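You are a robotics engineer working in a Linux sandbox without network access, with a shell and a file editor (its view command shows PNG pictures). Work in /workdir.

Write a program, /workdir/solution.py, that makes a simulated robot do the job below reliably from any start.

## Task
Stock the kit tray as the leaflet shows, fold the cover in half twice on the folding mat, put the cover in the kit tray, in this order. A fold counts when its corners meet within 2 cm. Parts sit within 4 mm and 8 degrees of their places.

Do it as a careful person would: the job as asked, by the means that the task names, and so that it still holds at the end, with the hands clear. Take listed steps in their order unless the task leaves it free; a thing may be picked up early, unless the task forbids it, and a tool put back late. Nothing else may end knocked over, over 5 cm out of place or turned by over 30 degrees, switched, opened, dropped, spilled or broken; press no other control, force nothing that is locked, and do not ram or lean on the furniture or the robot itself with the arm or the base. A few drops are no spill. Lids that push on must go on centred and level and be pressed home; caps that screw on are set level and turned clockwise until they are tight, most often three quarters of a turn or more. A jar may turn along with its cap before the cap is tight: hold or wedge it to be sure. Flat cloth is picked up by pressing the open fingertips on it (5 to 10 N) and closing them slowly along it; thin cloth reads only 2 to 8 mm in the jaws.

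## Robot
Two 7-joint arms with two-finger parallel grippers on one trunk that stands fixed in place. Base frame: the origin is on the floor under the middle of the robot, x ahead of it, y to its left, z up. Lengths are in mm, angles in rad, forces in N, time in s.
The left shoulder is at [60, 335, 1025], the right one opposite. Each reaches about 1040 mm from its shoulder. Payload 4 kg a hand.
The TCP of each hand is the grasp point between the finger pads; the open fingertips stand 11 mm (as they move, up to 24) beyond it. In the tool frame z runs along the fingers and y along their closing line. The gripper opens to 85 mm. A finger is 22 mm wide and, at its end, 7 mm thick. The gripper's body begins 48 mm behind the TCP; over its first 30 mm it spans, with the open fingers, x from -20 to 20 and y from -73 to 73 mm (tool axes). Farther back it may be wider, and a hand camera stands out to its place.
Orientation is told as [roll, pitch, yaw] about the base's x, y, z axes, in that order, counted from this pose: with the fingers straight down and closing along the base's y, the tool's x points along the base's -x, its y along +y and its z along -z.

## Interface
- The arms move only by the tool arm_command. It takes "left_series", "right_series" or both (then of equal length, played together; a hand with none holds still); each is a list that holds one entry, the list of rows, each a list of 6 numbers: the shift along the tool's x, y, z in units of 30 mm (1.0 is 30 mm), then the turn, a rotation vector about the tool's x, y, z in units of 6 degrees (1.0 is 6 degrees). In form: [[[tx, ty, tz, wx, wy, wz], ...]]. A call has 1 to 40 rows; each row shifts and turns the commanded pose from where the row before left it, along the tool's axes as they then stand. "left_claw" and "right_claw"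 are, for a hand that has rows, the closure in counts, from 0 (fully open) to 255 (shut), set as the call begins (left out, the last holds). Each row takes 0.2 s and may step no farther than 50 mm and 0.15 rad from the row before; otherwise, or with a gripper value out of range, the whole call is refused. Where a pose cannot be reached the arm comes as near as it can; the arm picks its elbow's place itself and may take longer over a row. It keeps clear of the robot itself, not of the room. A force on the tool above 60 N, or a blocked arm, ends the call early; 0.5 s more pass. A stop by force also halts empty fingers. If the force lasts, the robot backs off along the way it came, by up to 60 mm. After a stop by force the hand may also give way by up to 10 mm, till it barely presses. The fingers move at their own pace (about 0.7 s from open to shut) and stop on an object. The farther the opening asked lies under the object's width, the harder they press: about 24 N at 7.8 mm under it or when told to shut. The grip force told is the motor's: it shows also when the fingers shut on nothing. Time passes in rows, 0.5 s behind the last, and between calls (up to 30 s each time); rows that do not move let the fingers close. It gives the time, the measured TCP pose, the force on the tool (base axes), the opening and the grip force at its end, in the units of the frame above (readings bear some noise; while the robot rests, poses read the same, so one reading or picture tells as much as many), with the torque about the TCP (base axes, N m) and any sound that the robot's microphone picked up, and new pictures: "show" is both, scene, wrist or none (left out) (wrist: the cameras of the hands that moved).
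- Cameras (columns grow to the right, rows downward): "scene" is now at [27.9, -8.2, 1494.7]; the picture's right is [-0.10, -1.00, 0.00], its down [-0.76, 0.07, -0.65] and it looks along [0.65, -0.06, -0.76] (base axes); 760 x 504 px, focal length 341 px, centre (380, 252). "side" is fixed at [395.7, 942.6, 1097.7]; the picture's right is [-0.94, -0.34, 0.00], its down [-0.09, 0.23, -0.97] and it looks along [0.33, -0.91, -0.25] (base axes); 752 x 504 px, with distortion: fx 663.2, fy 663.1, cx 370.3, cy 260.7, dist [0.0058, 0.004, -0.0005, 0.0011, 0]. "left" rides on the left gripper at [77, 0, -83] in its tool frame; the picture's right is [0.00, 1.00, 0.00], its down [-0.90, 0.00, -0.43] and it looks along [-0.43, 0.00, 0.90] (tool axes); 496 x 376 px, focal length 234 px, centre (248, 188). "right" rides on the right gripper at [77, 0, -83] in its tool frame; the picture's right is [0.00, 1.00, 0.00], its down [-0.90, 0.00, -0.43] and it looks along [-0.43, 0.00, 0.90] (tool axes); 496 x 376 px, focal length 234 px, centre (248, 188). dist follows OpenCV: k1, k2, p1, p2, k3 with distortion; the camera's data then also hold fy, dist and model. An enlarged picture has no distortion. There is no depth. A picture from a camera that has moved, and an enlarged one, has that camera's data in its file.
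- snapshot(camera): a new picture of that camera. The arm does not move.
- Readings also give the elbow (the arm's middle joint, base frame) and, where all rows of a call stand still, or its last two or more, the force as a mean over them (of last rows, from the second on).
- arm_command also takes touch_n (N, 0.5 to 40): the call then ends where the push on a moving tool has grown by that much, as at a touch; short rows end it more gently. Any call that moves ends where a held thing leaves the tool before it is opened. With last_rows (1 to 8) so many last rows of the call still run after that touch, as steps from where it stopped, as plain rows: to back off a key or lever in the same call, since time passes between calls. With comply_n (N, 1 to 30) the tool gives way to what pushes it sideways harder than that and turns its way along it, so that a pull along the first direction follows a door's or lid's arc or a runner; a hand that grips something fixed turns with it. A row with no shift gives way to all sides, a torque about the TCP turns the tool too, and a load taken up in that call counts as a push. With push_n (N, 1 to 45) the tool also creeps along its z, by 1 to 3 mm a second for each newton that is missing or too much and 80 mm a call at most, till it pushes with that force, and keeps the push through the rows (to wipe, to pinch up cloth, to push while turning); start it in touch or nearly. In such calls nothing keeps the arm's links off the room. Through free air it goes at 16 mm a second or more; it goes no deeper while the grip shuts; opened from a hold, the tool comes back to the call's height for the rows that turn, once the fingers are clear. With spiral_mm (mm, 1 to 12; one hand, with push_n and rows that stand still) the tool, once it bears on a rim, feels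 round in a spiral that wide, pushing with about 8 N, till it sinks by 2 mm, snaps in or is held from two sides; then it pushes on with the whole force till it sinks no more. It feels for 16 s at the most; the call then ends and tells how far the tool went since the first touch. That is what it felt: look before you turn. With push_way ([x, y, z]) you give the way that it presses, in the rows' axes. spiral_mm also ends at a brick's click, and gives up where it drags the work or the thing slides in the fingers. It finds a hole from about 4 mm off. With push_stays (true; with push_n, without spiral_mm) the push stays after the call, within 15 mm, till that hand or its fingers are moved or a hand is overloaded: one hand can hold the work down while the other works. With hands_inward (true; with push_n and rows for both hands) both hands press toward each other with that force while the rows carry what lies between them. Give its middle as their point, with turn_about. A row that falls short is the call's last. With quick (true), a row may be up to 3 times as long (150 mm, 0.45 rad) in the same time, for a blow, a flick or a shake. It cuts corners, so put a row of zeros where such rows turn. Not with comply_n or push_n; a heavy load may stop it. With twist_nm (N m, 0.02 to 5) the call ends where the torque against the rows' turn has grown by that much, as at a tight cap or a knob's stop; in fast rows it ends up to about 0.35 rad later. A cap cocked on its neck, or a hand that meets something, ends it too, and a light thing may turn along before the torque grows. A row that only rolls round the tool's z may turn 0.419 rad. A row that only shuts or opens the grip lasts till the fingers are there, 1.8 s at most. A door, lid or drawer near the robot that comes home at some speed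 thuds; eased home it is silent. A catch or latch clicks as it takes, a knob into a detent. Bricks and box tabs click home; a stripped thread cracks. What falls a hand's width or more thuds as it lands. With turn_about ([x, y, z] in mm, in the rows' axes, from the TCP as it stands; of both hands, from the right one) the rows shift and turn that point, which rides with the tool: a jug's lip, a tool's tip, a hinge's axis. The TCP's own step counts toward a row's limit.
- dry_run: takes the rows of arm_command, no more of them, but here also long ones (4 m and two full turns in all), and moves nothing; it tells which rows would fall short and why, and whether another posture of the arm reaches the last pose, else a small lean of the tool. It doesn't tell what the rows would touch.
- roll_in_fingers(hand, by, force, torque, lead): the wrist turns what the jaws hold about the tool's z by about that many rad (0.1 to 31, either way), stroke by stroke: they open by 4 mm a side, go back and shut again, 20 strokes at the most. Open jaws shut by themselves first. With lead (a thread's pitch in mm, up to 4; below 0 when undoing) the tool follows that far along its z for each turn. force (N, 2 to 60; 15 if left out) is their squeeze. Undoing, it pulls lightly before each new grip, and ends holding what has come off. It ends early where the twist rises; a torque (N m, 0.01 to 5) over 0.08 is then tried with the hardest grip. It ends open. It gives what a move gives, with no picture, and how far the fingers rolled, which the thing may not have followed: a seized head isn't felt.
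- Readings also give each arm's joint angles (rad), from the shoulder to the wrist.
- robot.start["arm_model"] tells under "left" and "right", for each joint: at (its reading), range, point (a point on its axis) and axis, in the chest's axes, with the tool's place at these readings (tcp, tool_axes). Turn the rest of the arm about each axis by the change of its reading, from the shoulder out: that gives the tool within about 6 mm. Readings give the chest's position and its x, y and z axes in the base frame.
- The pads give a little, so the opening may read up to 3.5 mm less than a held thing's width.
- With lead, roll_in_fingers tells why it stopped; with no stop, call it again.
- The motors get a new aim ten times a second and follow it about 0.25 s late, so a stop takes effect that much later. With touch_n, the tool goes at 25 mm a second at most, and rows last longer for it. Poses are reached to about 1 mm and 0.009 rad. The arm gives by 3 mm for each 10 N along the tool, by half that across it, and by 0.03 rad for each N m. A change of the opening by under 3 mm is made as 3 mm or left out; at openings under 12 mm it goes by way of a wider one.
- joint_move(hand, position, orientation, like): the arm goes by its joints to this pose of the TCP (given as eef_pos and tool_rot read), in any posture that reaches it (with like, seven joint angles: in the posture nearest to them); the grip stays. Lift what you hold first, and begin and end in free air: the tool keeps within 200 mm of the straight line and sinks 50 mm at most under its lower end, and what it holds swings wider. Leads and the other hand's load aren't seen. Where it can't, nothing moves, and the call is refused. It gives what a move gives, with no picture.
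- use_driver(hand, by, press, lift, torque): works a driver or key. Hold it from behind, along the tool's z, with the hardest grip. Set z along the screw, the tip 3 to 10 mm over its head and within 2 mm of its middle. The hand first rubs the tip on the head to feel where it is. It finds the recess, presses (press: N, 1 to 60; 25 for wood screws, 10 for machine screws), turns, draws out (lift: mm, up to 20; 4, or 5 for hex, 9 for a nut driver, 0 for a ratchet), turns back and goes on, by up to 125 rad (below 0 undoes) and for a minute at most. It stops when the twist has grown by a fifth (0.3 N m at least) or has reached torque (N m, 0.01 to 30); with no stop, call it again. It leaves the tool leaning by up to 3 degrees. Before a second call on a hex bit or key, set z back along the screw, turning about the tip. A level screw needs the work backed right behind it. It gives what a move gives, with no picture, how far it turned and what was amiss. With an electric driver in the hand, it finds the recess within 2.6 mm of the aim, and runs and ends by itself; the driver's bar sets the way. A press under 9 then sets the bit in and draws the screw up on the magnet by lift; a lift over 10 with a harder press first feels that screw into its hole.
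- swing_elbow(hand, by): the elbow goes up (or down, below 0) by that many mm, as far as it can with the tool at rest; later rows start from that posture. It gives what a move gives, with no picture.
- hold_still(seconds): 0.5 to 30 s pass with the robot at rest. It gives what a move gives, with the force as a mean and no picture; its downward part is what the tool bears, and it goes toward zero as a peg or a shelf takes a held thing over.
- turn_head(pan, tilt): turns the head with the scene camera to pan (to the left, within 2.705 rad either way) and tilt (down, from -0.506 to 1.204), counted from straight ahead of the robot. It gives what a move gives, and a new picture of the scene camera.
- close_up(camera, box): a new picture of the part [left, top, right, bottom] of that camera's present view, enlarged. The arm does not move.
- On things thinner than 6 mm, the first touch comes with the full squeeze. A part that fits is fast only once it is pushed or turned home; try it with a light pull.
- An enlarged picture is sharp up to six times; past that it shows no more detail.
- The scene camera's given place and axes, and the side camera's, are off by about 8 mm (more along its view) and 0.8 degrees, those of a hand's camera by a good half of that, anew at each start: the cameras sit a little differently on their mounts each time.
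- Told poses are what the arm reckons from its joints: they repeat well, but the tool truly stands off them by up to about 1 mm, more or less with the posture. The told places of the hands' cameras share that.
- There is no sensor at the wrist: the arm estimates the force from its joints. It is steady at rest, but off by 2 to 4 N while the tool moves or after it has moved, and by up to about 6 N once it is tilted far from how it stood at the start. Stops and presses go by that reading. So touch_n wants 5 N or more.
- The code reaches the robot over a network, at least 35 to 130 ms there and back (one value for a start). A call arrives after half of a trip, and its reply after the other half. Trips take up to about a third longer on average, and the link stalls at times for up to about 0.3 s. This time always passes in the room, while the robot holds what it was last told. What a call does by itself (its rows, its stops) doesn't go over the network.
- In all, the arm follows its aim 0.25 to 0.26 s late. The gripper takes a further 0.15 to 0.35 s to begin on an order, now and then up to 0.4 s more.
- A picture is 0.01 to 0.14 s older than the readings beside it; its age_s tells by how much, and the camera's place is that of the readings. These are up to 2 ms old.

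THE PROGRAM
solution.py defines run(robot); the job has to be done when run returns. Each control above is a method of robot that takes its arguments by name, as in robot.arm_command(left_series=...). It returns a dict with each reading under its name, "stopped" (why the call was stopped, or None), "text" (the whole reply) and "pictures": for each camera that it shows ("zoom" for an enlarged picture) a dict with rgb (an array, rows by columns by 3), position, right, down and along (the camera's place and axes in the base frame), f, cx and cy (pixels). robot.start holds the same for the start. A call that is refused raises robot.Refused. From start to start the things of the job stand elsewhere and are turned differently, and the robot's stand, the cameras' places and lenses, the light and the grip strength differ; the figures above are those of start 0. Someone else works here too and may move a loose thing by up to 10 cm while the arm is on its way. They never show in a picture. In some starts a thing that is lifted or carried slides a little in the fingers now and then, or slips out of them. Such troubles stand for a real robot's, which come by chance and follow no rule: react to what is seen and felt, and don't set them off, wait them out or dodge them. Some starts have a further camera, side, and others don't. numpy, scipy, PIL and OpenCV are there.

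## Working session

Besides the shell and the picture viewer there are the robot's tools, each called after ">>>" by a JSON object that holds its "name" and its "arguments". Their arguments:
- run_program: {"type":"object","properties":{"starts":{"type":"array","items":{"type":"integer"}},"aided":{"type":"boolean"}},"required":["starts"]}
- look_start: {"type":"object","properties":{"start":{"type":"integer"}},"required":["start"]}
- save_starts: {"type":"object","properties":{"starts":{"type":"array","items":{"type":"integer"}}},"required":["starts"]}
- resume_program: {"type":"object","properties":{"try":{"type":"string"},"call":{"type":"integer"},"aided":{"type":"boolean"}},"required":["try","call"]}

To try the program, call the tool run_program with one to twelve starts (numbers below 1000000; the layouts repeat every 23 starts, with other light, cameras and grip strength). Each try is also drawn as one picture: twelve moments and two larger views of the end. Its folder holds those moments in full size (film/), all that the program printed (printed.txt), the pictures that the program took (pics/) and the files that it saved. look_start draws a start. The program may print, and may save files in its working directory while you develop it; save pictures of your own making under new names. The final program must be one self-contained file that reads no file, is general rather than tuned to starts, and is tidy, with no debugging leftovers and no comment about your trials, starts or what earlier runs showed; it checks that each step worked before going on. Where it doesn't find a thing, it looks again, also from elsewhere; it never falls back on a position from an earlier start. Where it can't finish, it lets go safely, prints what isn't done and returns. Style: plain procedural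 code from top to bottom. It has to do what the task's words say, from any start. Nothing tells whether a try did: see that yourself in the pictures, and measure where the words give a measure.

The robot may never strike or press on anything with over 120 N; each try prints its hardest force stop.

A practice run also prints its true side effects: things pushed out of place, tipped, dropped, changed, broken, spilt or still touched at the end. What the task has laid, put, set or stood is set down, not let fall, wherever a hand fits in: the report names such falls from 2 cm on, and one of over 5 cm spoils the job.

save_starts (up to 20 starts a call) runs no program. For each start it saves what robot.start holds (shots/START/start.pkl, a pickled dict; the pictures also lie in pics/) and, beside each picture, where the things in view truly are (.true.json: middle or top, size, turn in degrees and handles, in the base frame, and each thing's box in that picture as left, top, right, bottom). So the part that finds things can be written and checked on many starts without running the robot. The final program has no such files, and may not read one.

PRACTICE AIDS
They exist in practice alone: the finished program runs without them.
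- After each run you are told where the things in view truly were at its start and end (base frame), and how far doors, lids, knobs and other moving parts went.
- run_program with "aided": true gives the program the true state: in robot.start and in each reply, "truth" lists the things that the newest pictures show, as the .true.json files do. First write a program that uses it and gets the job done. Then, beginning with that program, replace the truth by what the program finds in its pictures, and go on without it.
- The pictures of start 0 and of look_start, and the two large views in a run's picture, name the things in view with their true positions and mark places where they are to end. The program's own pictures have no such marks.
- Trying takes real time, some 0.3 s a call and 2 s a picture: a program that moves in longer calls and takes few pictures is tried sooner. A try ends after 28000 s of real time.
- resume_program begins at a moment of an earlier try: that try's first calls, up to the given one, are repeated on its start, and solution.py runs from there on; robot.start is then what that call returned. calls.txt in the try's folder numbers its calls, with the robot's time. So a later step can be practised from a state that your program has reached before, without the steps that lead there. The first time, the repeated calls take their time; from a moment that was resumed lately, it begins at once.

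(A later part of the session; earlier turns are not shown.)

```bash
cd /workdir; cat dev/cloth.py dev/survey.py
```

```text
def mat_top():
    return room["table"] + MAT_TOP


def is_cover(rgb):
    return (tint(rgb, 0, 2) > 0.2) & (tint(rgb, 1, 2) > 0.14) & (abs(tint(rgb, 0, 1) - 0.09) < 0.19)


def cover_outline(picture, low, high):
    """The cover's outline on the mat's level, anticlockwise with a point every 2 mm, or None."""
    grid = lattice(low, high, 1.0)
    yellow = np.uint8(is_cover(cv2.blur(plan_view(picture, grid, mat_top() + 1.5), (3, 3))))
    contours = cv2.findContours(cv2.morphologyEx(yellow, cv2.MORPH_OPEN, np.ones((3, 3))), cv2.RETR_EXTERNAL, cv2.CHAIN_APPROX_NONE)[0]
    contour = max(contours, key=cv2.contourArea, default=None)
    if contour is None or cv2.contourArea(contour) < 1500:
        return None
    points = grid[contour[:, 0, 1], contour[:, 0, 0]]
    points = sum(np.roll(points, shift, axis=0) for shift in range(-2, 3)) / 5
    points = points[::1 if cv2.contourArea(np.float32(points), oriented=True) > 0 else -1]
    run = np.r_[0, np.cumsum(np.linalg.norm(np.diff(points, axis=0), axis=1))]
    return np.column_stack([np.interp(np.arange(0, run[-1], 2.0), run, values) for values in points.T])


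def area(outline):
    return cv2.contourArea(np.float32(outline))


def cross(a, b):
    return a[..., 0] * b[..., 1] - a[..., 1] * b[..., 0]


def tips_of(outline):
    """The outline's pointed places: where they are, their two legs, and how far they are from a crisp right angle."""
    angles, tips = 0, []
    for span in (20, 10):
        back, ahead = np.roll(outline, span, axis=0) - outline, np.roll(outline, -span, axis=0) - outline
        angles = angles + np.arctan2(cross(ahead, back), (ahead * back).sum(1)) % (2 * np.pi) / 2
    for index in np.flatnonzero((angles < 2.45) & (angles == minimum_filter1d(angles, 25, mode="wrap"))):
        legs, middles, bend = [], [], 0.0
        for side in (-1, 1):
            points = outline[(index + side * np.arange(4, 26)) % len(outline)]
            way, across = np.linalg.svd(points - points.mean(0))[2]
            legs.append(way * np.sign(way @ (points[-1] - points[0])))
            middles.append(points.mean(0))
            bend += np.std(points @ across)
        apex = middles[0] + legs[0] * cross(middles[1] - middles[0], legs[1]) / (cross(legs[0], legs[1]) + 1e-9)
        blunt = norm(apex - outline[index])
        flaw = bend / 3 + max(blunt - 2, 0) / 8 + abs(np.arccos(legs[0] @ legs[1]) - np.pi / 2) / 0.5
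        tips.append(dict(place=apex if blunt < 5 else outline[index], legs=legs, flaw=min(flaw, 3),
                         outward=-unit(unit(back[index]) + unit(ahead[index]))))
    return tips


def view_cover(robot):
    """The cover's outline as the scene camera shows it, looking wider if it is not wholly on the mat."""
    for spare in (40, 250):
        low, high = room["mat"][:2] - MAT_SIZE / 2 - spare, room["mat"][:2] + MAT_SIZE / 2 + spare + 30
        picture = zoom_on(robot, "scene", room["scene"], at_level([low, high, (low[0], high[1]), (high[0], low[1])], mat_top()))
        outline = cover_outline(picture, low, high)
        if outline is not None and (spare > 40 or (outline.min(0) > low + 3).all() and (outline.max(0) < high - 4).all()):
            return outline
    raise RuntimeError("the cover was not found")


def park(robot):
    """Take both hands out of the scene camera's view, and unwind a wrist that has flipped over."""
    arrived = move(robot, {hand: parked(hand) for hand in HANDS}, grip={hand: PINCH for hand in HANDS})
    for hand in HANDS:
        if now[hand + "_joint angles"][5] < 0 or not arrived:
            note(robot.joint_move(hand=hand, position=parked(hand)[:3].tolist(), orientation=[0, 0, np.pi], like=EASY_JOINTS))
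            now[hand + "_yaw"] = home_yaw(hand)


def see_cover(robot):
    park(robot)
    return view_cover(robot)


def corners_of(outline):
    """Near right, far right, far left and near left corner of the four straight sides that fit the outline best."""
    centre, _, degrees = cv2.minAreaRect(np.float32(outline))
    local = base_to_local(np.r_[centre, wrap(np.radians(degrees), np.pi / 2)], outline)
    ends, lines = [np.argmax(local @ way) for way in ((-1, -1), (1, -1), (1, 1), (-1, 1))], []
    for first, last in zip(ends, np.roll(ends, -1)):
        points = outline[(first + np.int32(np.linspace(0.12, 0.88, 40) * ((last - first) % len(outline)))) % len(outline)]
        lines.append(cv2.fitLine(np.float32(points), cv2.DIST_L1, 0, 0.01, 0.01).reshape(2, 2))
    return np.array([point + way * cross(other - point, along) / (cross(way, along) + 1e-9)
                     for (way, point), (along, other) in zip(lines, np.roll(lines, 1, axis=0))], float)


def sides_of(corners):
    """Lengths of the right, far, left and near side."""
    return np.linalg.norm(np.roll(corners, -1, axis=0) - corners, axis=1)


def raggedness(outline, corners):
    """How far the outline strays from the four-sided figure at most."""
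    strays = [abs(cv2.pointPolygonTest(np.float32(corners), point.tolist(), True)) for point in outline[::2]]
    return max(max(strays), np.linalg.norm(corners[:, None] - outline, axis=-1).min(1).max() * 0.7)


def pinch_pose(hand, spot, closing):
    """The pose that stands both open fingertips on the mat around the spot, or None."""
    pose = reaching(hand, at_level(spot, mat_top() + 80), yaw_for(hand, closing), heading(closing + np.pi / 2), most=0.8, tip=tip_length(PINCH))
    if pose is None:
        return None
    return shifted(pose, *unit(pose[4:]) * min(30 * norm(pose[4:]), 6), 11 * np.sin(norm(pose[4:])) - 80)


def plan_pinch(hand, place, outward, closing=None):
    """The best way to pinch a tip or an edge, with the jaws closing as nearly as may be along the given bearing."""
    plan = dict(place=place, outward=outward, cost=np.inf, pose=None)
    closing = bearing(outward) if closing is None else closing
    for change in sorted(0.2 * np.arange(-8, 9), key=abs):
        way, off = closing + change, wrap(closing + change - bearing(outward))
        if abs(off) > 1.25 or abs(change) > plan["cost"]:
            continue
        spot = place - 9 * heading(way) + 14 * np.clip(off / 0.7, -1, 1) * heading(way + np.pi / 2)
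        pose = pinch_pose(hand, spot, way)
        if pose is not None and abs(change) + 1.5 * norm(pose[4:]) < plan["cost"]:
            plan.update(cost=abs(change) + 1.5 * norm(pose[4:]), pose=pose)
    if outside(room["mat"], MAT_SIZE, place) > 0 and place[0] < room["mat"][0] - MAT_SIZE[0] / 2:
        plan["cost"] += 3
    return plan


def arms_gap(plans):
    """How far the nearer hand stays to its own side of the other arm, seen from above."""
    wrists = {hand: plan["pose"][:3] - WRIST_TO_TCP * axes(plan["pose"])[:, 2] for hand, plan in plans.items()}
    near, far = sorted(HANDS, key=lambda hand: wrists[hand][0])
    return cross(unit((wrists[far] - SHOULDER[far])[:2]), wrists[near] - SHOULDER[far]) * (1 if near == "left" else -1)


def cover_patch(picture, grid):
    """Which points of the grid show the largest piece of the cover, leaving out its dim reflections."""
    view = plan_view(picture, grid, mat_top() + 2)
    yellow = is_cover(view)
    if yellow.any():
        yellow &= view[..., 1] > 0.45 * np.percentile(view[yellow, 1], 75)
    count, labels, stats, _ = cv2.connectedComponentsWithStats(cv2.morphologyEx(np.uint8(yellow), cv2.MORPH_OPEN, np.ones((3, 3))))
    return labels == 1 + np.argmax(stats[1:, 4]) if count > 1 else labels > 0


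def edge_near(picture, place, outward):
    """The cover's outermost point near the place, or None if the cover does not end there."""
    grid = lattice(place - 42, place + 42.5, 1.0)
    points = grid[cover_patch(picture, grid) & (np.linalg.norm(grid - place, axis=-1) < 42)] - place
    if len(points) < 50:
        return None
    best = points[np.argmax(points @ outward - 0.3 * abs(cross(points, outward)))]
    return place + best if norm(best) < 36 else None


def grips_cloth(hand):
    return 0.7 < opening(hand) < 20


def pressing(hand, force):
    return dict(push_n=float(force + np.clip(now[hand + "_force"][2], -2, 4)), push_way=(measured(hand)[1].T @ -UP).tolist())


def press_and_close(robot, hand, force=8):
    press = pressing(hand, force)
    stay(robot, [hand], 7, **press)
    stay(robot, [hand], 4, grip={hand: 0}, **press)
    return opening(hand) > 1.2


def pinch_once(robot, hand, plan, attempt):
    found = edge_near(snap(robot, hand), plan["place"], plan["outward"])
    LOG('edge', hand, plan["place"], found)
    if found is None:
        return None
    pose = shifted(plan["pose"], *(found - plan["place"] - 7 * attempt * plan["outward"]))
    if not move(robot, {hand: [shifted(pose, z=30), shifted(pose, z=6)]}):
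        return None
    return press_and_close(robot, hand, 8 + attempt)


def pinch(robot, plans):
    """Look at each spot from close by, press the open fingertips on it and close them. True if each hand holds."""
    if any(plan["pose"] is None for plan in plans.values()):
        return False
    if not move(robot, {hand: shifted(plan["pose"], z=90) for hand, plan in plans.items()}, rest=2,
                grip={hand: PINCH for hand in plans}):
        return False
    for hand, plan in plans.items():
        for attempt in range(3):
            holds = pinch_once(robot, hand, plan, attempt)
            if holds:
                break
            if holds is None or attempt == 2:
                return False
            move(robot, {hand: shifted(here(hand), z=6)}, rest=2, grip={hand: PINCH})
            move(robot, {hand: shifted(plan["pose"], z=90)}, rest=2)
    return True


def held_at(hand, place, height, yaw):
    """The pose that holds the pinched cloth this high over the mat."""
    return reaching(hand, at_level(place, mat_top() + height), yaw, tip=tip_length(0))


def pinch_point(hand):
    place, tool = measured(hand)
    return place + tip_length(0) * tool[:, 2]


def carry_cloth(robot, routes, **options):
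    """Move the pinches along (x, y, height, yaw) routes; True if that worked and the cloth is still held."""
    goals = {hand: [held_at(hand, point[:2], *point[2:]) for point in route] for hand, route in routes.items()}
    if any(pose is None for poses in goals.values() for pose in poses):
        LOG('no reach', routes)
        return False
    return move(robot, goals, **options) and all(grips_cloth(hand) for hand in routes)


def lay_down(robot, places, stroke, height):
    """Lower the pinches to their places, let go, and stroke the ends that were held flat."""
    def skimming(hand, place):
        pose = held_at(hand, place, 15, here(hand)[3])
        return shifted(pose, z=mat_top() + height - hand_points(pose, 24)[:, 2].min())

    if not (move(robot, {hand: skimming(hand, place) for hand, place in places.items()}, step=10) and all(map(grips_cloth, places))):
        return False
    LOG('laid', [pinch_point(hand) for hand in places])
    stay(robot, places, 3, grip={hand: 24 for hand in places})
    move(robot, {hand: skimming(hand, place + stroke) for hand, place in places.items()}, step=10)
    move(robot, {hand: held_at(hand, place + stroke, 90, here(hand)[3]) for hand, place in places.items()})
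    return True


def give_up_hold(robot):
    """Bring down whatever the hands still hold of the cover, over the mat, and let go."""
    holding = list(filter(grips_cloth, HANDS))
    for hand in sorted(HANDS, key=lambda name: (name in holding, name == "left")):
        point, yaw = pinch_point(hand), here(hand)[3]
        if holding and hand == holding[0] and (point[2] > mat_top() + 80 or outside(room["mat"], MAT_SIZE, point) > 40):
            x, y = room["mat"][:2] - vec(50, 30)
            carry_cloth(robot, {hand: [(*point[:2], 350, yaw), (x, y - 60, 480, yaw), (x, y - 60, 400, yaw), (x, y + 60, 30, yaw)]})
        stay(robot, [hand], 3, grip={hand: PINCH})
        carry_cloth(robot, {hand: [(*pinch_point(hand)[:2], max(120, pinch_point(hand)[2] - mat_top()), yaw)]})
        move(robot, {hand: parked(hand)})


def trail_out(robot, outline):
    """Hang the cover from the left hand and trail it over the mat; its last tip is a corner, which the right hand takes."""
    middle = outline.mean(0)
    tips = tips_of(outline) + [dict(place=point, outward=unit(point - middle), flaw=4) for point in outline[::40]]
    plans = [plan_pinch("left", tip["place"], tip["outward"]) for tip in tips]
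    costs = [plan["cost"] + tip["flaw"] + 1.5 * max(tip["outward"] @ unit(middle), 0) * (tip["flaw"] > 1) for plan, tip in zip(plans, tips)]
    if not pinch(robot, {"left": plans[np.argmin(costs + 1.5 * CHANCE.random(len(costs)))]}):
        return False
    x, y = room["mat"][0] - 60, min(room["mat"][1] - 220, 10)
    if not carry_cloth(robot, {"left": [(*pinch_point("left")[:2], 150, here("left")[3]), (x, y + 40, 560, np.pi)]}, rest=4):
        return False
    route = [(x, y + dy, height, np.pi) for dy, height in ((-10, 520), (130, 400), (340, 200), (500, 70))]
    if not carry_cloth(robot, {"left": route}, step=35):
        return False
    outline, held = view_cover(robot), pinch_point("left")[:2]
    end = outline[np.argmax(np.linalg.norm(outline - held, axis=1))]
    tips = [tip for tip in tips_of(outline) if norm(tip["place"] - held) > norm(end - held) - 20]
    tip = min(tips, key=lambda tip: tip["flaw"], default=dict(place=end, outward=unit(end - held)))
    return pinch(robot, {"right": plan_pinch("right", tip["place"], tip["outward"])})


def edge_doubt(first, second, last):
    """How unlike the two ends of a long edge these tips look, given the two places that were held last."""
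    line, span = second["place"] - first["place"], norm(last[0] - last[1]) if last else 0
    known = [any(norm(tip["place"] - point) < 60 for point in last) for tip in (first, second)]
    flaws = [tip["flaw"] + min(3 * min(norm(leg - way) for leg in tip["legs"]), 2)
             for tip, way in ((first, unit(line)), (second, -unit(line)))]
    fit = (abs(norm(line) - COVER_SIZE + 6) / 20 + (3.2 if span < 340 and last else 1.8, 0)).min()
    if span > 465 and any(known):
        fit, flaws = np.clip((span / 2 + 30 - abs(line[1])) / 12, 0, 5), [first["flaw"], second["flaw"]]
    if all(known) or line[1] > 100 or not 300 < norm(line) < 470:
        return np.inf
    return fit + sum(min(flaw, 1.5) if was else flaw for flaw, was in zip(flaws, known))


def take_edge(robot, outline, last):
    """Pinch the two tips that look most like the ends of one edge, but not the two that were held last."""
    tips, best = tips_of(outline), (8.5, None)
    options = [(edge_doubt(first, second, last), first, second) for first in tips for second in tips]
    for cost, first, second in sorted(options, key=lambda option: option[0])[:6]:
        plans, across = {}, bearing(second["place"] - first["place"]) + np.pi / 2
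        for hand, tip in zip(HANDS, (first, second)):
            off = np.clip(wrap(across - bearing(tip["outward"]), np.pi), -0.9, 0.9)
            plans[hand] = plan_pinch(hand, tip["place"], tip["outward"], bearing(tip["outward"]) + off)
            cost += plans[hand]["cost"] / 2
        if cost < best[0] and arms_gap(plans) > 165:
            best = cost, plans
    LOG('tips', [(np.int32(t["place"]).tolist(), round(float(t["flaw"]), 1)) for t in tips], 'best', round(best[0], 1), [p["place"] for p in (best[1] or {}).values()])
    return best[1] is not None and pinch(robot, best[1])


def lay_out(robot, square):
    """Draw the cover taut between the hands and drag it up over the table's near edge onto the mat.

    Held by a short side, it is laid askew, so that a long side can be taken next.
    """
    points = {hand: pinch_point(hand)[:2] for hand in HANDS}
    line = points["left"] - points["right"]
    yaws = {hand: here(hand)[3] + wrap(np.pi / 2 - bearing(line)) for hand in HANDS}
    yaws = {hand: yaw + square * wrap(np.pi / 2 - yaw, np.pi) for hand, yaw in yaws.items()}
    yaws = {hand: home_yaw(hand) + np.clip(yaw - home_yaw(hand), -2.2, 2.2) for hand, yaw in yaws.items()}
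    lane = vec(room["edge"] + 19, min(room["mat"][1] - 30, 215), 0)

    def abreast(width, *points):
        return {hand: [(*local_to_base(lane, (x, side * width / 2)), height, yaws[hand] + lane[2]) for x, height in points]
                for hand, side in zip(HANDS, (1, -1))}

    routes = {hand: [(*points[hand] - side * 10 * unit(line), 110, here(hand)[3])] + route
              for (hand, route), side in zip(abreast(max(norm(line) - 25, 200), (60, 420)).items(), (1, -1))}
    if not carry_cloth(robot, routes, rest=2):
        return None
    carry_cloth(robot, abreast(535, (60, 420)), step=3, touch_n=5)
    width = norm(pinch_point("left") - pinch_point("right")) - P.get('ease', 12)
    LOG('width', width)
    if not all(map(grips_cloth, HANDS)):
        return None
    front, far = -110, 338
    if 280 < width < 340:
        lane, front, far = vec(room["edge"] + 72, min(room["mat"][1] + 140, 290), -0.35), -205, 401
    elif width > 430:
        lane[1] += 25
    places = {hand: vec(*route[0][:2]) for hand, route in abreast(width, (far, 0)).items()}
    carry_cloth(robot, abreast(width, (front, 420), (front, 110), (far - 130, 60), (far - 25, 28)), step=35)
    return list(places.values()) if all(map(grips_cloth, HANDS)) and lay_down(robot, places, 36 * heading(lane[2]), 5) else None


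def lies_flat(outline):
    corners = corners_of(outline)
    excess = sides_of(corners).reshape(2, 2) - COVER_SIZE
    LOG('quad', corners.astype(int).tolist(), excess.ravel(), 'ragged %.1f' % raggedness(outline, corners))
    return (raggedness(outline, corners) < 20 and -18 < excess.min() and excess.max() < 28
            and corners[:, 0].min() > room["edge"] and abs(bearing(corners[1] - corners[0])) < 0.2)


def spread_cover(robot):
    """Open the cover until it lies flat on the mat, with a long side toward the robot; gives its corners."""
    last, streak = None, 0
    for attempt in range(9):
        TAG('spread', attempt)
        outline = see_cover(robot)
        if lies_flat(outline):
            return corners_of(outline)
        if area(outline) > 0.35 * COVER_SIZE.prod() and streak < 5 and take_edge(robot, outline, last or []):
            last, streak = lay_out(robot, True), streak + 1
        elif not any(map(grips_cloth, HANDS)) and trail_out(robot, outline):
            last, streak = lay_out(robot, False), 0
        else:
            last = None
        if last is None:
            give_up_hold(robot)
    raise RuntimeError("the cover could not be spread out")




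def over_tray(x, y, z, yaw, lean=0.0):
    """A pose of the right hand given in the tray's frame, leaning towards its camera's side."""
    yaw += room["tray"][2]
    return np.r_[local_to_base(room["tray"], (x, y)), room["table"] + z, yaw, -lean * heading(yaw)]


def parked(hand):
    return vec(430, 600 if hand == "left" else -300, room["table"] + 260, home_yaw(hand), 0, 0)


def face_head(robot, place):
    pan = bearing(place[:2] - vec(30, 0))
    return note(robot.turn_head(pan=pan, tilt=0.83))["pictures"]["scene"]


def find_mat_and_tray(shots):
    pictures = [developed(camera, picture) for camera, picture in shots]
    table = table_level(pictures)
    mat = find_rectangle(pictures, MAT_SIZE, table)
    tray = None if mat is None else find_rectangle(pictures, TRAY_SIZE, table + 15, mat)
    if tray is not None:
        room.update(mat=mat, tray=tray, table=table)
    return tray is not None


def survey(robot):
    """Look at the table from several sides, calibrate the cameras on it and list the loose parts."""
    shots = [(camera, robot.start["pictures"][camera]) for camera in CAMERAS]
    sides = [0, 500, -500]
    while not find_mat_and_tray(shots):
        if not sides:
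            raise RuntimeError("the folding mat and the kit tray were not found")
        shots.append(("scene", face_head(robot, vec(720, sides.pop(0)))))
    room["wall"] = room["tray"][1] - 300
    room["scene"] = face_head(robot, room["mat"][:2] - vec(0, 120))
    mat, table, shots = room["mat"], room["table"], []
    lefts = [reaching("left", vec(mat[0] + x, mat[1] + y, table + z), yaw, least=lean) for x, y, z, yaw, lean in
             ((-70, 150, 280, 1.6, 0), (-130, 120, 290, 3.1, 0.35), (-150, 200, 170, 3.1, 0.2), (-70, 0, 280, 4.6, 0))]
    rights = [over_tray(*pose) for pose in ((-200, 110, 300, -1.57), (-265, -150, 300, -3.14, 0.3), (-200, 0, 170, -3.14, 0.25),
                                            (-200, -50, 290, -4.6), (-265, 150, 300, -3.14, 0.3))]
    for left, right in zip(lefts + [None], rights):
        move(robot, {"left": parked("left") if left is None else left, "right": right}, rest=2, grip={"left": 85, "right": 85})
        shots += [(hand, robot.snapshot(camera=hand)["pictures"][hand]) for hand in ("right", "left")[:1 + (left is not None)]]
    shots.append(("scene", robot.snapshot(camera="scene")["pictures"]["scene"]))
    find_mat_and_tray(shots)
    balance_colours(shots)
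    calibrate(shots, (36, 24, 14))
    views = [developed(camera, picture) for camera, picture in shots if camera == "right"]
    if calibrate(shots, (9, 9), find_parts(views)) > 0.6:
        raise RuntimeError("the cameras could not be calibrated on the mat and the tray")
    views = [developed(camera, picture) for camera, picture in shots if camera == "right"]
    room.update(wall=right_edge(views), parts=find_parts(views))


def look_again(robot, height=300):
    """Find the tray and the loose parts anew, from four places above them."""
    views = []
    for x, y in ((-275, -150), (-275, 0), (-275, 170), (-130, 0)):
        pose = over_tray(x, y, height, -np.pi, 0.3)
        pose[1] = max(pose[1], room["wall"] + 150)
        move(robot, {"right": pose}, rest=2, grip={"right": 85})
        views.append(snap(robot, "right"))
    level = room["table"] + TRAY_RIM
    for tray in (room["tray"], find_rectangle(views, TRAY_SIZE, level, room["mat"])):
        tray = None if tray is None else fit_rim(views, tray, TRAY_SIZE, level, True)
        if tray is not None:
            room["tray"] = tray
            break
    room["parts"] = find_parts(views)
    return views
```

```bash
cd /workdir; cat dev/stock.py
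```

```text
def hand_points(pose, width):
    """Points on the outside of the fingers, the wrist and the hand camera."""
    tip, half = tip_length(width), width / 2
    knuckle = np.clip(half + 35, 64, 73)
    points = [(x, half + y, z) for z in np.arange(tip, tip - 38, -6) for x in (-11, 0, 11) for y in (0, 4, 7.5)]
    points += [(x, half + 13.5, z) for z in np.arange(tip - 6, tip - 38, -6) for x in (-8, 0, 8)]
    points += [(a * x, y, z) for z in (tip - 39, -35, -48, -78) for a in (-1, 0, 1)
               for x, y in ((20, half + 2), (20, half + 18), (14, min(knuckle, half + 34 - z - 25)))]
    points += [(x, -y, z) for x, y, z in points]
    points += [(*radius * heading(angle), z) for z, radius in ((-80, 38), (-115, 40), (-150, 47), (-200, 47), (-310, 52))
               for angle in np.arange(0, 6.2, 0.4)]
    points += [(x, y, z) for x in (60, 80, 98) for y in (-16, 0, 16) for z in (-60, -105)]
    return pose[:3] + np.array(points) @ axes(pose).T


def gap_to(points, kind, frame, foot=0.0):
    width, height, _ = PARTS[kind]
    if kind == "box":
        beside = outside(frame, vec(width, BOX_LENGTH), points)
    else:
        beside = np.linalg.norm(points[:, :2] - frame[:2], axis=1) - width / 2
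    return np.maximum(beside, points[:, 2] - room["table"] - foot - height).min()


def clearance(pose, width, others):
    """The least gap between the hand and the wall, the table, the tray, its kit and the other parts."""
    points = hand_points(pose, width)
    beside = (np.abs(base_to_local(room["tray"], points)[:, None] - TRAY_BLOCKS[:, :2]) - TRAY_BLOCKS[:, 2:4]).max(-1)
    gaps = [np.maximum(beside, points[:, 2:] - room["table"] - TRAY_BLOCKS[:, 4]).min(),
            points[:, 1].min() - room["wall"], points[:, 2].min() - room["table"] + 3]
    gaps += [gap_to(points, kind, place_in_tray(y), TRAY_FLOOR + foot) for kind, y, foot in room["stocked"]]
    return min(gaps + [gap_to(points, *part) for part in others])


def place_in_tray(y):
    return np.r_[local_to_base(room["tray"], (PEG_ROW, y)), room["tray"][2] + np.pi / 2]


def grasp_pose(kind, place, foot, yaw, lean, width):
    """The pose whose fingertips hold a part that stands on this level."""
    height = PARTS[kind][2] + tip_length(width) * np.cos(lean) + 5 * abs(lean)
    return np.r_[place[:2], foot + height, yaw, -lean * heading(yaw)]


def plan_grasp(kind, frame, others, near):
    """Yaw, lean, width across the jaws and opening of the best grasp: clear, upright and near the given yaw."""
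    if kind == "box":
        ways = [(wrap(frame[2], np.pi / 2) - quarter * np.pi / 2) for quarter in range(5)]
        ways = [(yaw, BOX_LENGTH if abs(np.cos(yaw - frame[2])) > 0.5 else PARTS[kind][0]) for yaw in ways]
    else:
        ways = [(yaw, PARTS[kind][0]) for yaw in -np.pi / 12 * np.arange(2, 21)]
    best = (np.inf, None)
    for lean in (0, 0.1, -0.1, 0.2, -0.2, 0.3, 0.45, 0.6):
        for (yaw, width), spare in ((way, spare) for way in ways if -5.4 < way[0] < -0.1 for spare in (18, 10)):
            cost = 25 * abs(lean) + abs(yaw - near) - 0.2 * spare + 12 * (width == BOX_LENGTH)
            pose, jaws = grasp_pose(kind, frame, room["table"], yaw, lean, width), min(width + spare, 85)
            if cost < best[0] and within_reach("right", shifted(pose, z=70)):
                cost += 2 * max(7 - clearance(pose, jaws, others), 0)
                best = min(best, (cost, (yaw, lean, width, jaws)), key=lambda entry: entry[0])
    return best[1]


def placing_yaw(kind, y, foot, lean):
    width, floor = PARTS[kind][0], room["table"] + TRAY_FLOOR + foot
    yaws = room["tray"][2] - (vec(np.pi) if kind == "box" else np.arange(0.6, 5.3, 0.05))
    return max(yaws, key=lambda yaw: min(clearance(grasp_pose(kind, place_in_tray(y), floor, yaw, lean, width), width + 7,
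                                                   room["parts"]), 5) - 0.4 * abs(yaw + 2.3))


def check_tray(robot, yaw):
    """Measure the tray with the hand turned as it will be when placing, so that the camera's error cancels."""
    pose = over_tray(*(vec(-50, 0) + 50 * heading(yaw)), 160, yaw, 0.3)
    if not move(robot, {"right": pose}, rest=2, grip={"right": 85}):
        return False
    tray = fit_rim([snap(robot, "right")], room["tray"], TRAY_SIZE, room["table"] + TRAY_RIM, True)
    LOG('tray', room["tray"], tray)
    if tray is not None:
        room["tray"] = tray
    return tray is not None


def spot_part(picture, kind, frame, radius):
    """The part's frame if the picture shows it within this distance of where it is expected."""
    level = room["table"] + PARTS[kind][1]
    if kind == "box":
        found = find_box([picture], level)
    else:
        grid = lattice(frame[:2] - 50, frame[:2] + 50, 2.0)
        scores = round_scores(picture, kind, grid, level) * (np.linalg.norm(grid - frame[:2], axis=-1) < radius)
        hole = hole_in(picture, at_level(grid[peak(scores)], level)) if scores.max() > 0.25 else None
        found = None if hole is None else np.r_[hole[0][:2], 0]
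    return found if found is not None and norm(found[:2] - frame[:2]) < radius else None


def rise(robot, height):
    """Go straight up, and only then back from the wall and from the limit of the arm's reach."""
    pose = here("right")
    top = shifted(pose, z=max(room["table"] + height - pose[2], 0))
    top = shifted(top, x=0 if within_reach("right", top) else -25, y=max(0, room["wall"] + 100 - pose[1]))
    return move(robot, {"right": [shifted(pose, z=min(70, top[2] - pose[2])), top]})


def approach(robot, pose, jaws):
    """Bring the open hand to 70 mm over a grasp; it turns only where it is well clear of the wall."""
    high = shifted(pose, y=max(0, room["wall"] + 150 - pose[1]), z=110)
    return move(robot, {"right": [shifted(high, x=0 if within_reach("right", high) else -25), shifted(pose, z=70)]},
                rest=2, grip={"right": jaws})


def close_on(robot, pose, width, jaws):
    move(robot, {"right": pose}, step=10, touch_n=8)
    if now["stopped"]:
        return False
    stay(robot, ["right"], 4, grip={"right": 0})
    if abs(opening("right") - width) < 6:
        return True
    stay(robot, ["right"], 3, grip={"right": jaws})
    return False


def pick_part(robot, part, yaw, lean, width, jaws):
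    """Grip a part that stands on the table, looking twice on the way down in case it has been moved."""
    kind, frame = part
    top = room["table"] + PARTS[kind][1]
    if not approach(robot, grasp_pose(kind, frame, room["table"], yaw, lean, width), jaws):
        return False
    for radius in (10, 5):
        found = spot_part(snap(robot, "right"), kind, frame, radius)
        LOG('spot', found)
        if found is None:
            return False
        yaw += wrap(found[2] - frame[2], np.pi)
        frame, pose = found, grasp_pose(kind, found, room["table"], yaw, lean, width)
        if radius == 10:
            move(robot, {"right": shifted(pose, z=top + 10 + tip_length(jaws) - pose[2])}, rest=2)
    if not close_on(robot, pose, width, jaws):
        return False
    room["parts"] = [other for other in room["parts"] if other is not part]
    place, tool = measured("right")
    room["held"] = dict(kind=kind, width=width, lean=lean, top=tool.T @ (at_level(frame, top) - place), hole=None,
                        axes=tool.T @ turn(UP * (here("right")[3] + np.pi / 2 * (width != BOX_LENGTH))))
    check_hold(robot)
    return True


def check_hold(robot):
    """Measure where the held part's top is in the tool's axes; False if the part is gone or askew."""
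    held = room["held"]
    if abs(opening("right") - held["width"]) > 6:
        return False
    place, tool = measured("right")
    top, lie, picture = place + tool @ held["top"], tool @ held["axes"], snap(robot, "right")
    if held["kind"] == "box":
        outline = red_outline(picture)
        if outline is None:
            return False
        fit = least_squares(lambda s: box_misses(picture, outline, top + tool @ s[:3], turn(tool[:, 1] * s[3]) @ lie),
                            np.zeros(4), loss="soft_l1", x_scale=[1, 1, 1, 0.03])
        LOG('hold box', held["top"], fit.x, np.percentile(np.abs(fit.fun), 80))
        held["top"] = held["top"] + fit.x[:3]
        return abs(fit.x[3]) < 0.12
    picture = zoom_on(robot, "right", picture, top + lattice((-22, -22), (23, 23), 44) @ lie[:, :2].T)
    hole = hole_in(picture, top, 12, lie)
    if hole is None:
        LOG('hold none')
        return False
    held["hole"] = held["hole"] or hole[1:]
    scale, squeeze = held["hole"][0] / hole[1], hole[2] / hole[1] * held["hole"][0] / held["hole"][1]
    LOG('hold', held["top"], 'level', tool.T @ (hole[0] - place), 'scale %.3f squeeze %.3f' % (scale, squeeze), np.array(hole[1:]))
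    if norm(hole[0] - top) > 1 or abs(scale - 1) > 0.02:
        top = picture["position"] + (hole[0] - picture["position"]) * scale
    else:
        top = hole[0]
    held["top"] = tool.T @ (top - place)
    return abs(squeeze - 1) < 0.1


def holding_at(place, foot, yaw):
    """The pose that puts the held part's foot on this level over the place."""
    held = room["held"]
    pose = np.r_[place[:2], foot + PARTS[held["kind"]][1], yaw, -held["lean"] * heading(yaw)]
    pose[:3] -= axes(pose) @ held["top"]
    return pose


def carry_to(robot, place, yaw):
    """Carry the held part over the place, no higher than it takes to clear what stands on the way."""
    start, turned = here("right"), here("right")[3]
    way = np.linspace(start[:2], place[:2], 20)
    things = [(frame, PARTS[kind][1]) for kind, frame in room["parts"]]
    things += [(place_in_tray(y), TRAY_FLOOR + foot + PARTS[kind][1]) for kind, y, foot in room["stocked"]]
    tops = [top for frame, top in things if np.linalg.norm(way - frame[:2], axis=1).min() < 80]
    foot = room["table"] + max(tops + [PEG_TOP]) + 9
    origin = start[:3] + axes(start) @ room["held"]["top"]
    route = [holding_at(origin, foot, turned), holding_at(place, foot, yaw)]
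    if start[1] < room["wall"] + 130:
        route.insert(1, holding_at(vec(origin[0], room["wall"] + 130), foot, turned))
    return move(robot, {"right": route}, step=28, rest=1)


def let_go(robot):
    stay(robot, ["right"], 3, grip={"right": min(opening("right") + 6.5, 85)})
    room["held"] = None
    rise(robot, 140)


def set_down(robot):
    """Stand the held part on a free spot beside the tray."""
    def merit(spot, yaw):
        pose = holding_at(spot, room["table"], yaw)
        space = min([norm(spot - frame[:2]) for _, frame in room["parts"]] + [110])
        return (space / 5 + min(clearance(pose, room["held"]["width"] + 8, room["parts"]), 12) * 2 - abs(yaw - here("right")[3])
                - norm(spot - here("right")[:2]) / 60 - 100 * (not within_reach("right", shifted(pose, z=70))))

    spots = local_to_base(room["tray"], [(-225, y) for y in range(-160, 240, 30)] + [(x, 215) for x in (-160, -120)])
    spot, yaw = max(((spot, yaw) for spot in spots for yaw in -np.pi / 4 * np.arange(1, 7)), key=lambda option: merit(*option))
    if carry_to(robot, spot, yaw) and move(robot, {"right": holding_at(spot, room["table"] + 25, yaw)}):
        move(robot, {"right": holding_at(spot, room["table"] - 8, yaw)}, step=4, touch_n=6)
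    let_go(robot)


def seat_part(robot, y, foot, yaw):
    """Carry the held part to its place in the tray and slide it home. True if it got there."""
    place, floor = place_in_tray(y), room["table"] + TRAY_FLOOR + foot
    entry = room["table"] + (TRAY_RIM if room["held"]["kind"] == "box" else PEG_TOP)
    if not (carry_to(robot, place, yaw) and check_hold(robot)):
        return False
    picture, level = snap(robot, "right"), room["table"] + TRAY_RIM
    marks = rim_points(picture, room["tray"], TRAY_SIZE, level, 12, True)
    LOG('rim', len(marks), np.median(rim_misses(picture, marks, room["tray"], TRAY_SIZE, level)) if len(marks) else None)
    seat = holding_at(place, floor, yaw)
    if not move(robot, {"right": holding_at(place, entry + 4, yaw)}, step=20, rest=1):
        return False
    move(robot, {"right": shifted(seat, z=-6)}, step=5, touch_n=7)
    if here("right")[2] > seat[2] + 5:
        stay(robot, ["right"], 3, push_n=10, spiral_mm=5, push_way=(axes(seat).T @ -UP).tolist())
    LOG('seated', here("right") - seat)
    return here("right")[2] < seat[2] + 5


def stock_part(robot, kind, y, foot):
    near = placing_yaw(kind, y, foot, 0)
    plans = [(part, plan_grasp(*part, [other for other in room["parts"] if other is not part], near))
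             for part in room["parts"] if part[0] == kind]
    plans = sorted(((part, plan) for part, plan in plans if plan is not None), key=lambda entry: abs(entry[1][1]))
    if not plans:
        return False
    part, plan = plans[0]
    LOG('plan', part, np.array(plan))
    if not (check_tray(robot, placing_yaw(kind, y, foot, plan[1])) and pick_part(robot, part, *plan)):
        return False
    return plan[2] != BOX_LENGTH and seat_part(robot, y, foot, placing_yaw(kind, y, foot, plan[1]))


def stock_tray(robot):
    for kind, y, foot in KIT:
        for attempt in range(6):
            TAG(kind, y, foot, attempt)
            if stock_part(robot, kind, y, foot):
                let_go(robot)
                room["stocked"].append((kind, y, foot))
                break
            stay(robot, ["right"], 2)
            if room["held"] and opening("right") > 15:
                set_down(robot)
            room["held"] = None
            rise(robot, 150)
            look_again(robot, 300 - 50 * (attempt % 2))
        else:
            raise RuntimeError("the %s could not be put into the tray" % kind)


def begin(robot):
    note(robot.start)
    room.update(arm_model=robot.start["arm_model"], wall=-560.0, stocked=[], held=None,
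                error={camera: np.zeros(6) for camera in CAMERAS}, gain={camera: np.ones(3) for camera in CAMERAS})
```

```bash
cd /workdir; cat dev/vision.py; cat dev/mkr.py dev/mk.sh
```

```text
def camera_axes(picture):
    return np.column_stack([picture["right"], picture["down"], picture["along"]])


def corrected(picture, error):
    frame = camera_axes(picture)
    right, down, along = (frame @ turn(error[3:] / 1000)).T
    return dict(picture, position=picture["position"] + frame @ error[:3], right=right, down=down, along=along)


def developed(camera, picture):
    """The picture with its camera's mounting error and colour cast taken out."""
    rgb = np.asarray(picture["rgb"], np.float32) * np.float32(room["gain"][camera])
    return dict(corrected(picture, room["error"][camera]), rgb=rgb)


def snap(robot, camera):
    return developed(camera, robot.snapshot(camera=camera)["pictures"][camera])


def zoom_on(robot, camera, picture, points):
    pixels = project(picture, points).reshape(-1, 2)
    size = np.array(picture["rgb"].shape[1::-1])
    low, high = np.clip(pixels.min(0), 0, size - 40), np.clip(pixels.max(0), 40, size)
    box = [int(value) for value in (*low, *np.maximum(high, low + 40))]
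    return developed(camera, robot.close_up(camera=camera, box=box)["pictures"]["zoom"])


def project(picture, points):
    local = (np.asarray(points, float) - picture["position"]) @ camera_axes(picture)
    return local[..., :2] / np.maximum(local[..., 2:], 1.0) * picture["f"] + [picture["cx"], picture["cy"]]


def sight_line(picture, pixels):
    local = (np.asarray(pixels, float) - [picture["cx"], picture["cy"]]) / picture["f"]
    return local @ camera_axes(picture)[:, :2].T + picture["along"]


def on_level(picture, pixels, z):
    line = sight_line(picture, pixels)
    return picture["position"] + line * (z - picture["position"][2]) / line[..., 2:]


def at_level(points, z):
    points = np.asarray(points, float)[..., :2]
    return np.concatenate([points, np.full(points.shape[:-1] + (1,), float(z))], -1)


def colours_at(picture, points):
    pixels = (project(picture, points) - 0.5).astype(np.float32)
    return cv2.remap(picture["rgb"], pixels[..., 0], pixels[..., 1], cv2.INTER_LINEAR)


def lattice(low, high, cell):
    return np.stack(np.meshgrid(*[np.arange(a, b, cell) for a, b in zip(low, high)], indexing="ij"), -1)


def plan_view(picture, grid, z):
    return colours_at(picture, at_level(grid, z))


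def peak(scores):
    return np.unravel_index(np.argmax(scores), scores.shape)


def tint(rgb, first, second):
    return (rgb[..., first] - rgb[..., second]) / (rgb[..., first] + rgb[..., second] + 10)


def is_table(rgb):
    return (tint(rgb, 1, 0) > 0.1) & (tint(rgb, 2, 0) > 0.04) & (rgb[..., 1] > 25)


def is_pale(rgb):
    return (tint(rgb, 1, 0) < 0.08) & (tint(rgb, 0, 2) < 0.2) & (rgb[..., 1] > 55)


def is_webbing(rgb):
    return (tint(rgb, 1, 0) > 0.08) & (tint(rgb, 1, 2) > 0.035)


def is_red(rgb):
    return (tint(rgb, 0, 1) > 0.25) & (tint(rgb, 1, 2) < 0.17)


def local_to_base(frame, points):
    points = np.asarray(points, float)
    return frame[:2] + points[..., :1] * heading(frame[2]) + points[..., 1:2] * heading(frame[2] + np.pi / 2)


def base_to_local(frame, points):
    return (np.asarray(points, float)[..., :2] - frame[:2]) @ np.column_stack(
        [heading(frame[2]), heading(frame[2] + np.pi / 2)])


def outside(frame, size, points):
    return (np.abs(base_to_local(frame, points)) - size / 2).max(-1)


def table_level(pictures):
    """Roughly the table's height: just under the level at which the pictures agree best on what stands on it."""
    def agreement(z):
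        views = np.array([plan_view(picture, lattice(*WORKSPACE, 8.0), z) for picture in pictures])
        table, other = is_table(views).sum(0), (is_pale(views) | (tint(views, 0, 2) > 0.3)).sum(0)
        return (table * (table - 1)).sum() / ((table * (table - 1 + other)).sum() + 1)

    return max(np.arange(600.0, 900.0, 8.0), key=agreement) - 8


def find_rectangle(pictures, size, z, beside=None):
    """Frame of the pale rectangle of this size that stands out from the table, or None."""
    grid, offsets = lattice(*WORKSPACE, 6.0), lattice((-360, -360), (361, 361), 6.0)
    views = np.array([plan_view(picture, grid, z) for picture in pictures])
    pale, table = is_pale(views).sum(0), is_table(views).sum(0)
    bare = cv2.findNonZero(cv2.erode(np.uint8(table > pale), np.ones((3, 3))))
    if bare is None:
        return None
    top = cv2.dilate(cv2.fillConvexPoly(np.zeros(table.shape, np.uint8), cv2.convexHull(bare), 1), np.ones((7, 7)))
    evidence = np.float32(top * (pale - table) / np.maximum(pale + table, 1))
    if beside is not None:
        evidence[outside(beside, MAT_SIZE, grid) < 10] = 0
    best = 0.3, None
    for yaw in np.arange(-0.36, 0.37, 0.06):
        beyond = outside(vec(0, 0, yaw), size, offsets)
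        inner, outer = (cv2.filter2D(evidence, -1, np.float32(band / band.sum()), borderType=cv2.BORDER_CONSTANT)
                        for band in (abs(beyond + 24) < 20, abs(beyond - 13) < 11))
        score = np.maximum(inner, 0) * (0.5 - outer / 2)
        if score.max() > best[0]:
            best = score.max(), np.r_[grid[peak(score)], yaw]
    return best[1]


def rim_points(picture, frame, size, z, span, raised):
    """Rows of [column, row, axis, side] where a pale rectangle's edge shows against the table."""
    found = []
    for axis, side in ((0, 1), (0, -1), (1, 1), (1, -1)):
        if raised and side * base_to_local(frame, picture["position"])[axis] > size[axis] / 2:
            continue
        along, across = np.arange(22 - size[1 - axis] / 2, size[1 - axis] / 2 - 21, 6.0), np.arange(-span, span, 0.25)
        local = np.zeros((len(along), len(across), 2))
        local[..., axis], local[..., 1 - axis] = side * (size[axis] / 2 + across), along[:, None]
        points = at_level(local_to_base(frame, local), z)
        for line, row in zip(points, cv2.blur(colours_at(picture, points), (5, 1))):
            table = is_table(row)
            change = np.flatnonzero(~table[:-1] & table[1:])
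            if len(change) != 1 or not 14 <= change[0] < len(row) - 16:
                continue
            line, row = line[change[0] - 14:change[0] + 16], row[change[0] - 14:change[0] + 16]
            top = np.argmax(row[:15, 0]) if raised else 0
            bright, dark = row[top, 0] if raised else row[:5, 0].mean(), row[-5:, 0].mean()
            if is_pale(row[top]) and is_table(row[-1]) and bright > 1.4 * dark:
                index = top + np.clip((row[top:, 0] - dark) / (bright - dark) * 2 - 0.5, 0, 1).sum() - 0.5
                found.append(np.r_[project(picture, line[0] + index * (line[1] - line[0])), axis, side])
    return np.reshape(found, (-1, 4))


def rim_misses(picture, marks, frame, size, z):
    local = base_to_local(frame, on_level(picture, marks[:, :2], z))
    axis = marks[:, 2].astype(int)
    return marks[:, 3] * local[np.arange(len(marks)), axis] - size[axis] / 2


def fit_rim(pictures, frame, size, z, raised):
    """The rectangle's frame refined from its edges, or None if they do not show where they should."""
    for span in (20, 9):
        marks = [rim_points(picture, frame, size, z, span, raised) for picture in pictures]
        if min(sum((found[:, 2] == axis).sum() for found in marks) for axis in (0, 1)) < 6:
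            return None
        fit = least_squares(lambda state: np.concatenate([rim_misses(picture, found, state, size, z)
                                                          for picture, found in zip(pictures, marks)]),
                            frame, loss="soft_l1", f_scale=0.5, x_scale=[1, 1, 0.005])
        frame = fit.x
    return frame if np.median(np.abs(fit.fun)) < 1 else None


def ring_mean(image, cell, inner, outer):
    reach = int(outer / cell) * cell
    radius = np.linalg.norm(lattice((-reach, -reach), (reach + 0.1, reach + 0.1), cell), axis=-1)
    ring = np.float32((radius >= inner) & (radius <= outer))
    return cv2.filter2D(np.float32(image), -1, ring / ring.sum())


def round_scores(picture, kind, grid, z):
    """How well the top of a spool, coil or reel fits at each point of a grid with 2 mm cells."""
    view, radius = plan_view(picture, grid, z), PARTS[kind][0] / 2
    face = is_webbing(view) if kind == "coil" else is_pale(view)
    dark = 1 - ring_mean(view[..., 1], 2, 0, 4) / (ring_mean(view[..., 1], 2, 9, 14) + 1)
    alone = 1 - 0.7 * ring_mean(face, 2, radius + 2, radius + 6)
    return np.clip(dark / 0.6, 0, 1) * ring_mean(face, 2, 9, radius - 2) ** 2 * alone


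def hole_in(picture, guess, span=4.0, plane=np.eye(3)):
    """Centre and half axes of the hole near the guess, as they appear in the plane's x and y, or None."""
    def light(points):
        return colours_at(picture, guess + points @ plane[:, :2].T)[..., 1]

    grid = lattice((-span - 9, -span - 9), (span + 9.1, span + 9.1), 0.5)
    shade = np.log(light(grid) + 8)
    step = (ring_mean(shade, 0.5, 6.5, 8.5) - ring_mean(shade, 0.5, 3.5, 5.5)) * (np.abs(grid).max(-1) <= span)
    centre, ways, radii = grid[peak(step)], heading(np.arange(48) * np.pi / 24).T, np.arange(3.0, 9.0, 0.04)
    terms = np.column_stack([np.ones(48), ways, ways[:, 0] ** 2 - ways[:, 1] ** 2])
    for _ in range(2):
        slope = np.diff(cv2.GaussianBlur(light(centre + ways[:, None] * radii[:, None]), (41, 1), 7), axis=1)
        edge = radii[np.argmax(slope, axis=1)]
        fit = least_squares(lambda shape: terms @ shape - edge, vec(HOLE, 0, 0, 0), loss="soft_l1", f_scale=0.08)
        centre = centre + fit.x[1:3]
    if step.max() < 0.15 or np.percentile(np.abs(fit.fun), 60) > 0.6:
        return None
    return guess + plane[:, :2] @ centre, fit.x[0] + fit.x[3], fit.x[0] - fit.x[3]


def red_outline(picture):
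    red = cv2.morphologyEx(np.uint8(is_red(cv2.blur(picture["rgb"], (2, 2)))), cv2.MORPH_OPEN, np.ones((3, 3), np.uint8))
    count, labels, stats, _ = cv2.connectedComponentsWithStats(cv2.dilate(red, np.ones((5, 5), np.uint8)))
    if count < 2 or stats[1:, 4].max() < 200:
        return None
    rows, columns = np.nonzero((labels == 1 + np.argmax(stats[1:, 4])) & (red > 0))
    return cv2.convexHull(np.int32(np.column_stack([columns, rows])))[:, 0] * 1.0


def box_misses(picture, outline, top, frame):
    """How far, in mm, a box with this top centre and these axes overlaps the outline in 24 directions."""
    width, height, _ = PARTS["box"]
    corners = top + (lattice((0, 0, 0), (2, 2, 2), 1).reshape(-1, 3) - [0.5, 0.5, 1]) * [width, BOX_LENGTH, height] @ frame.T
    ways = heading(np.arange(24) * np.pi / 12)
    depth = (top - picture["position"]) @ picture["along"]
    return ((project(picture, corners) @ ways).max(0) - (outline @ ways).max(0) - 1.3) * depth / picture["f"] - 0.4


def find_box(pictures, z):
    """Frame of the standing tack box (yaw across its width) whose top is on this level, or None."""
    fits = []
    for picture in pictures:
        outline = red_outline(picture)
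        for yaw in np.arange(0 if outline is None else 3) * np.pi / 3:
            fits.append(least_squares(lambda state: box_misses(picture, outline, at_level(state, z), turn(UP * state[2])),
                                      np.r_[on_level(picture, outline.mean(0), z - 20)[:2], yaw],
                                      loss="soft_l1", x_scale=[1, 1, 0.03], max_nfev=25))
    best = min(fits, key=lambda fit: fit.cost, default=None)
    return best.x if best is not None and np.percentile(np.abs(best.fun), 80) < 2.5 else None


def find_parts(pictures):
    """The parts that stand outside the tray, each as (kind, frame)."""
    grid, parts = lattice((380, -950), (1050, 500), 2.0), []
    loose = (outside(room["tray"], TRAY_SIZE, grid) > 8) & (grid[..., 0] < room["tray"][0] + 130)
    scores = {kind: loose * sum(cv2.dilate(round_scores(picture, kind, grid, room["table"] + PARTS[kind][1]), np.ones((3, 3)))
                                for picture in pictures) for kind in ("spool", "coil", "reel")}
    while len(parts) < 5:
        wanted = [kind for kind in scores if sum(k == kind for k, _ in parts) < sum(step[0] == kind for step in KIT)]
        kind = max(wanted, key=lambda name: scores[name].max())
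        if scores[kind].max() < 1.25:
            break
        place = grid[peak(cv2.GaussianBlur(scores[kind], (0, 0), 1))]
        parts.append((kind, np.r_[place, 0]))
        for score in scores.values():
            score[np.linalg.norm(grid - place, axis=-1) < 36] = 0
    box = find_box(pictures, room["table"] + PARTS["box"][1])
    return parts + [("box", box)] * int(box is not None and outside(room["tray"], TRAY_SIZE, box) > 8)


def calibrate(shots, spans, parts=()):
    """Fit the cameras' mounting errors, the mat, the tray and the table's height to edges and holes."""
    holes = [(PARTS[kind][1], frame[:2]) for kind, frame in parts if kind != "box"]
    state = np.concatenate([room["error"][camera] for camera in CAMERAS]
                           + [room["mat"], room["tray"], [room["table"]]] + [place for _, place in holes])
    spread = np.r_[[3] * 3, [5] * 3, [3] * 3, [5] * 3, [5, 5, 10], [9] * 3]

    def view(state, camera, picture):
        return corrected(picture, state[6 * CAMERAS.index(camera):][:6] - room["error"][camera])

    def rims(state):
        return (state[18:21], MAT_SIZE, state[24] + MAT_TOP), (state[21:24], TRAY_SIZE, state[24] + TRAY_RIM)

    def hole_top(state, index):
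        return np.r_[state[25 + 2 * index:27 + 2 * index], state[24] + holes[index][0]]

    def misses(state):
        found = [0.3 * state[:18] / spread, 0.003 * (state - first)[18:]]
        for (camera, picture), edges, spots in zip(shots, marks, sightings):
            picture = view(state, camera, picture)
            found += [0.3 * rim_misses(picture, edge, *rim) for edge, rim in zip(edges, rims(state))]
            found += [project(picture, hole_top(state, index)) - pixel for index, pixel in spots]
        return np.concatenate(found)

    first, shots = state, [(camera, developed(camera, picture)) for camera, picture in shots]
    for span in spans:
        marks, sightings = [], []
        for camera, picture in shots:
            picture = view(state, camera, picture)
            marks.append([rim_points(picture, *rim, span, raised) for raised, rim in enumerate(rims(state))])
            spots = [(index, hole_in(picture, hole_top(state, index))) for index in range(len(holes))]
            sightings.append([(index, project(picture, hole[0])) for index, hole in spots
                              if hole is not None and abs(hole[1] - HOLE) + abs(hole[2] - HOLE) < 1.5])
        scale = np.r_[spread, [3, 3, 0.01] * 2, [3] * (len(state) - 24)]
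        state = least_squares(misses, state, loss="soft_l1", f_scale=span / 30, x_scale=scale, max_nfev=15).x
    room.update(error=dict(zip(CAMERAS, state[:18].reshape(3, 6))), mat=state[18:21], tray=state[21:24], table=state[24])
    return np.median(np.abs(misses(state)))


def balance_colours(shots):
    grid = lattice(*WORKSPACE, 6.0)
    grey = (outside(room["mat"], MAT_SIZE, grid) < -15) | (outside(room["tray"], TRAY_SIZE, grid) < -30)
    for camera in CAMERAS:
        rgb = np.concatenate([plan_view(developed(camera, picture), grid, room["table"])[grey]
                              for name, picture in shots if name == camera])
        rgb = rgb[is_pale(rgb) & (rgb.max(1) < 245)]
        if len(rgb) > 200:
            room["gain"][camera] = room["gain"][camera] * np.median(rgb[:, 1:2] / rgb, axis=0)


def right_edge(pictures):
    """The y at which the table ends on the right; a wall may stand anywhere beyond it."""
    grid = lattice((room["tray"][0] - 260, -1100), (room["tray"][0] + 40, room["tray"][1]), 3.0)
    table = is_table(np.array([plan_view(picture, grid, room["table"]) for picture in pictures])).any(0)
    ends = [grid[0, np.argmax(np.convolve(row, np.ones(4), "same") > 3), 1] for row in table if row.sum() > 8]
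    return float(np.median(ends)) if ends else room["wall"]
# usage: mkr.py RUN expfile  -> solution.py for resume_program, with the room of that run
import sys,pickle,re,subprocess,numpy as np
run,exp=sys.argv[1:3]
line=[l for l in open('/workdir/runs/%s/log.txt'%run) if l.startswith('ROOM')][-1][5:]
am=pickle.load(open('/workdir/shots/0/start.pkl','rb'))['arm_model']
def plain(v):
    if isinstance(v,dict): return {k:plain(x) for k,x in v.items()}
    return np.asarray(v).tolist()
src=''.join(open('/workdir/dev/'+f).read() for f in 'head.py motion.py dbg.py vision.py survey.py stock.py cloth.py fold.py'.split())
src+='''

def resumed(robot):
    array = np.array
    robot = Spy(robot); note(robot.start)
    room.update(%s); room['arm_model'] = %r
    LOG('ROOM', {k: v for k, v in room.items() if k not in ('arm_model', 'scene')})
    stay(robot, HANDS, 1)
    room['scene'] = snap(robot, 'scene')
    return robot
'''%(line.strip(),plain(am))
src+=open('/workdir/dev/'+exp).read()
open('/workdir/solution.py','w').write(src); compile(src,'s','exec')
#!/bin/bash
cd /workdir; cat "$@" > solution.py; python3 -m py_compile solution.py; date
```

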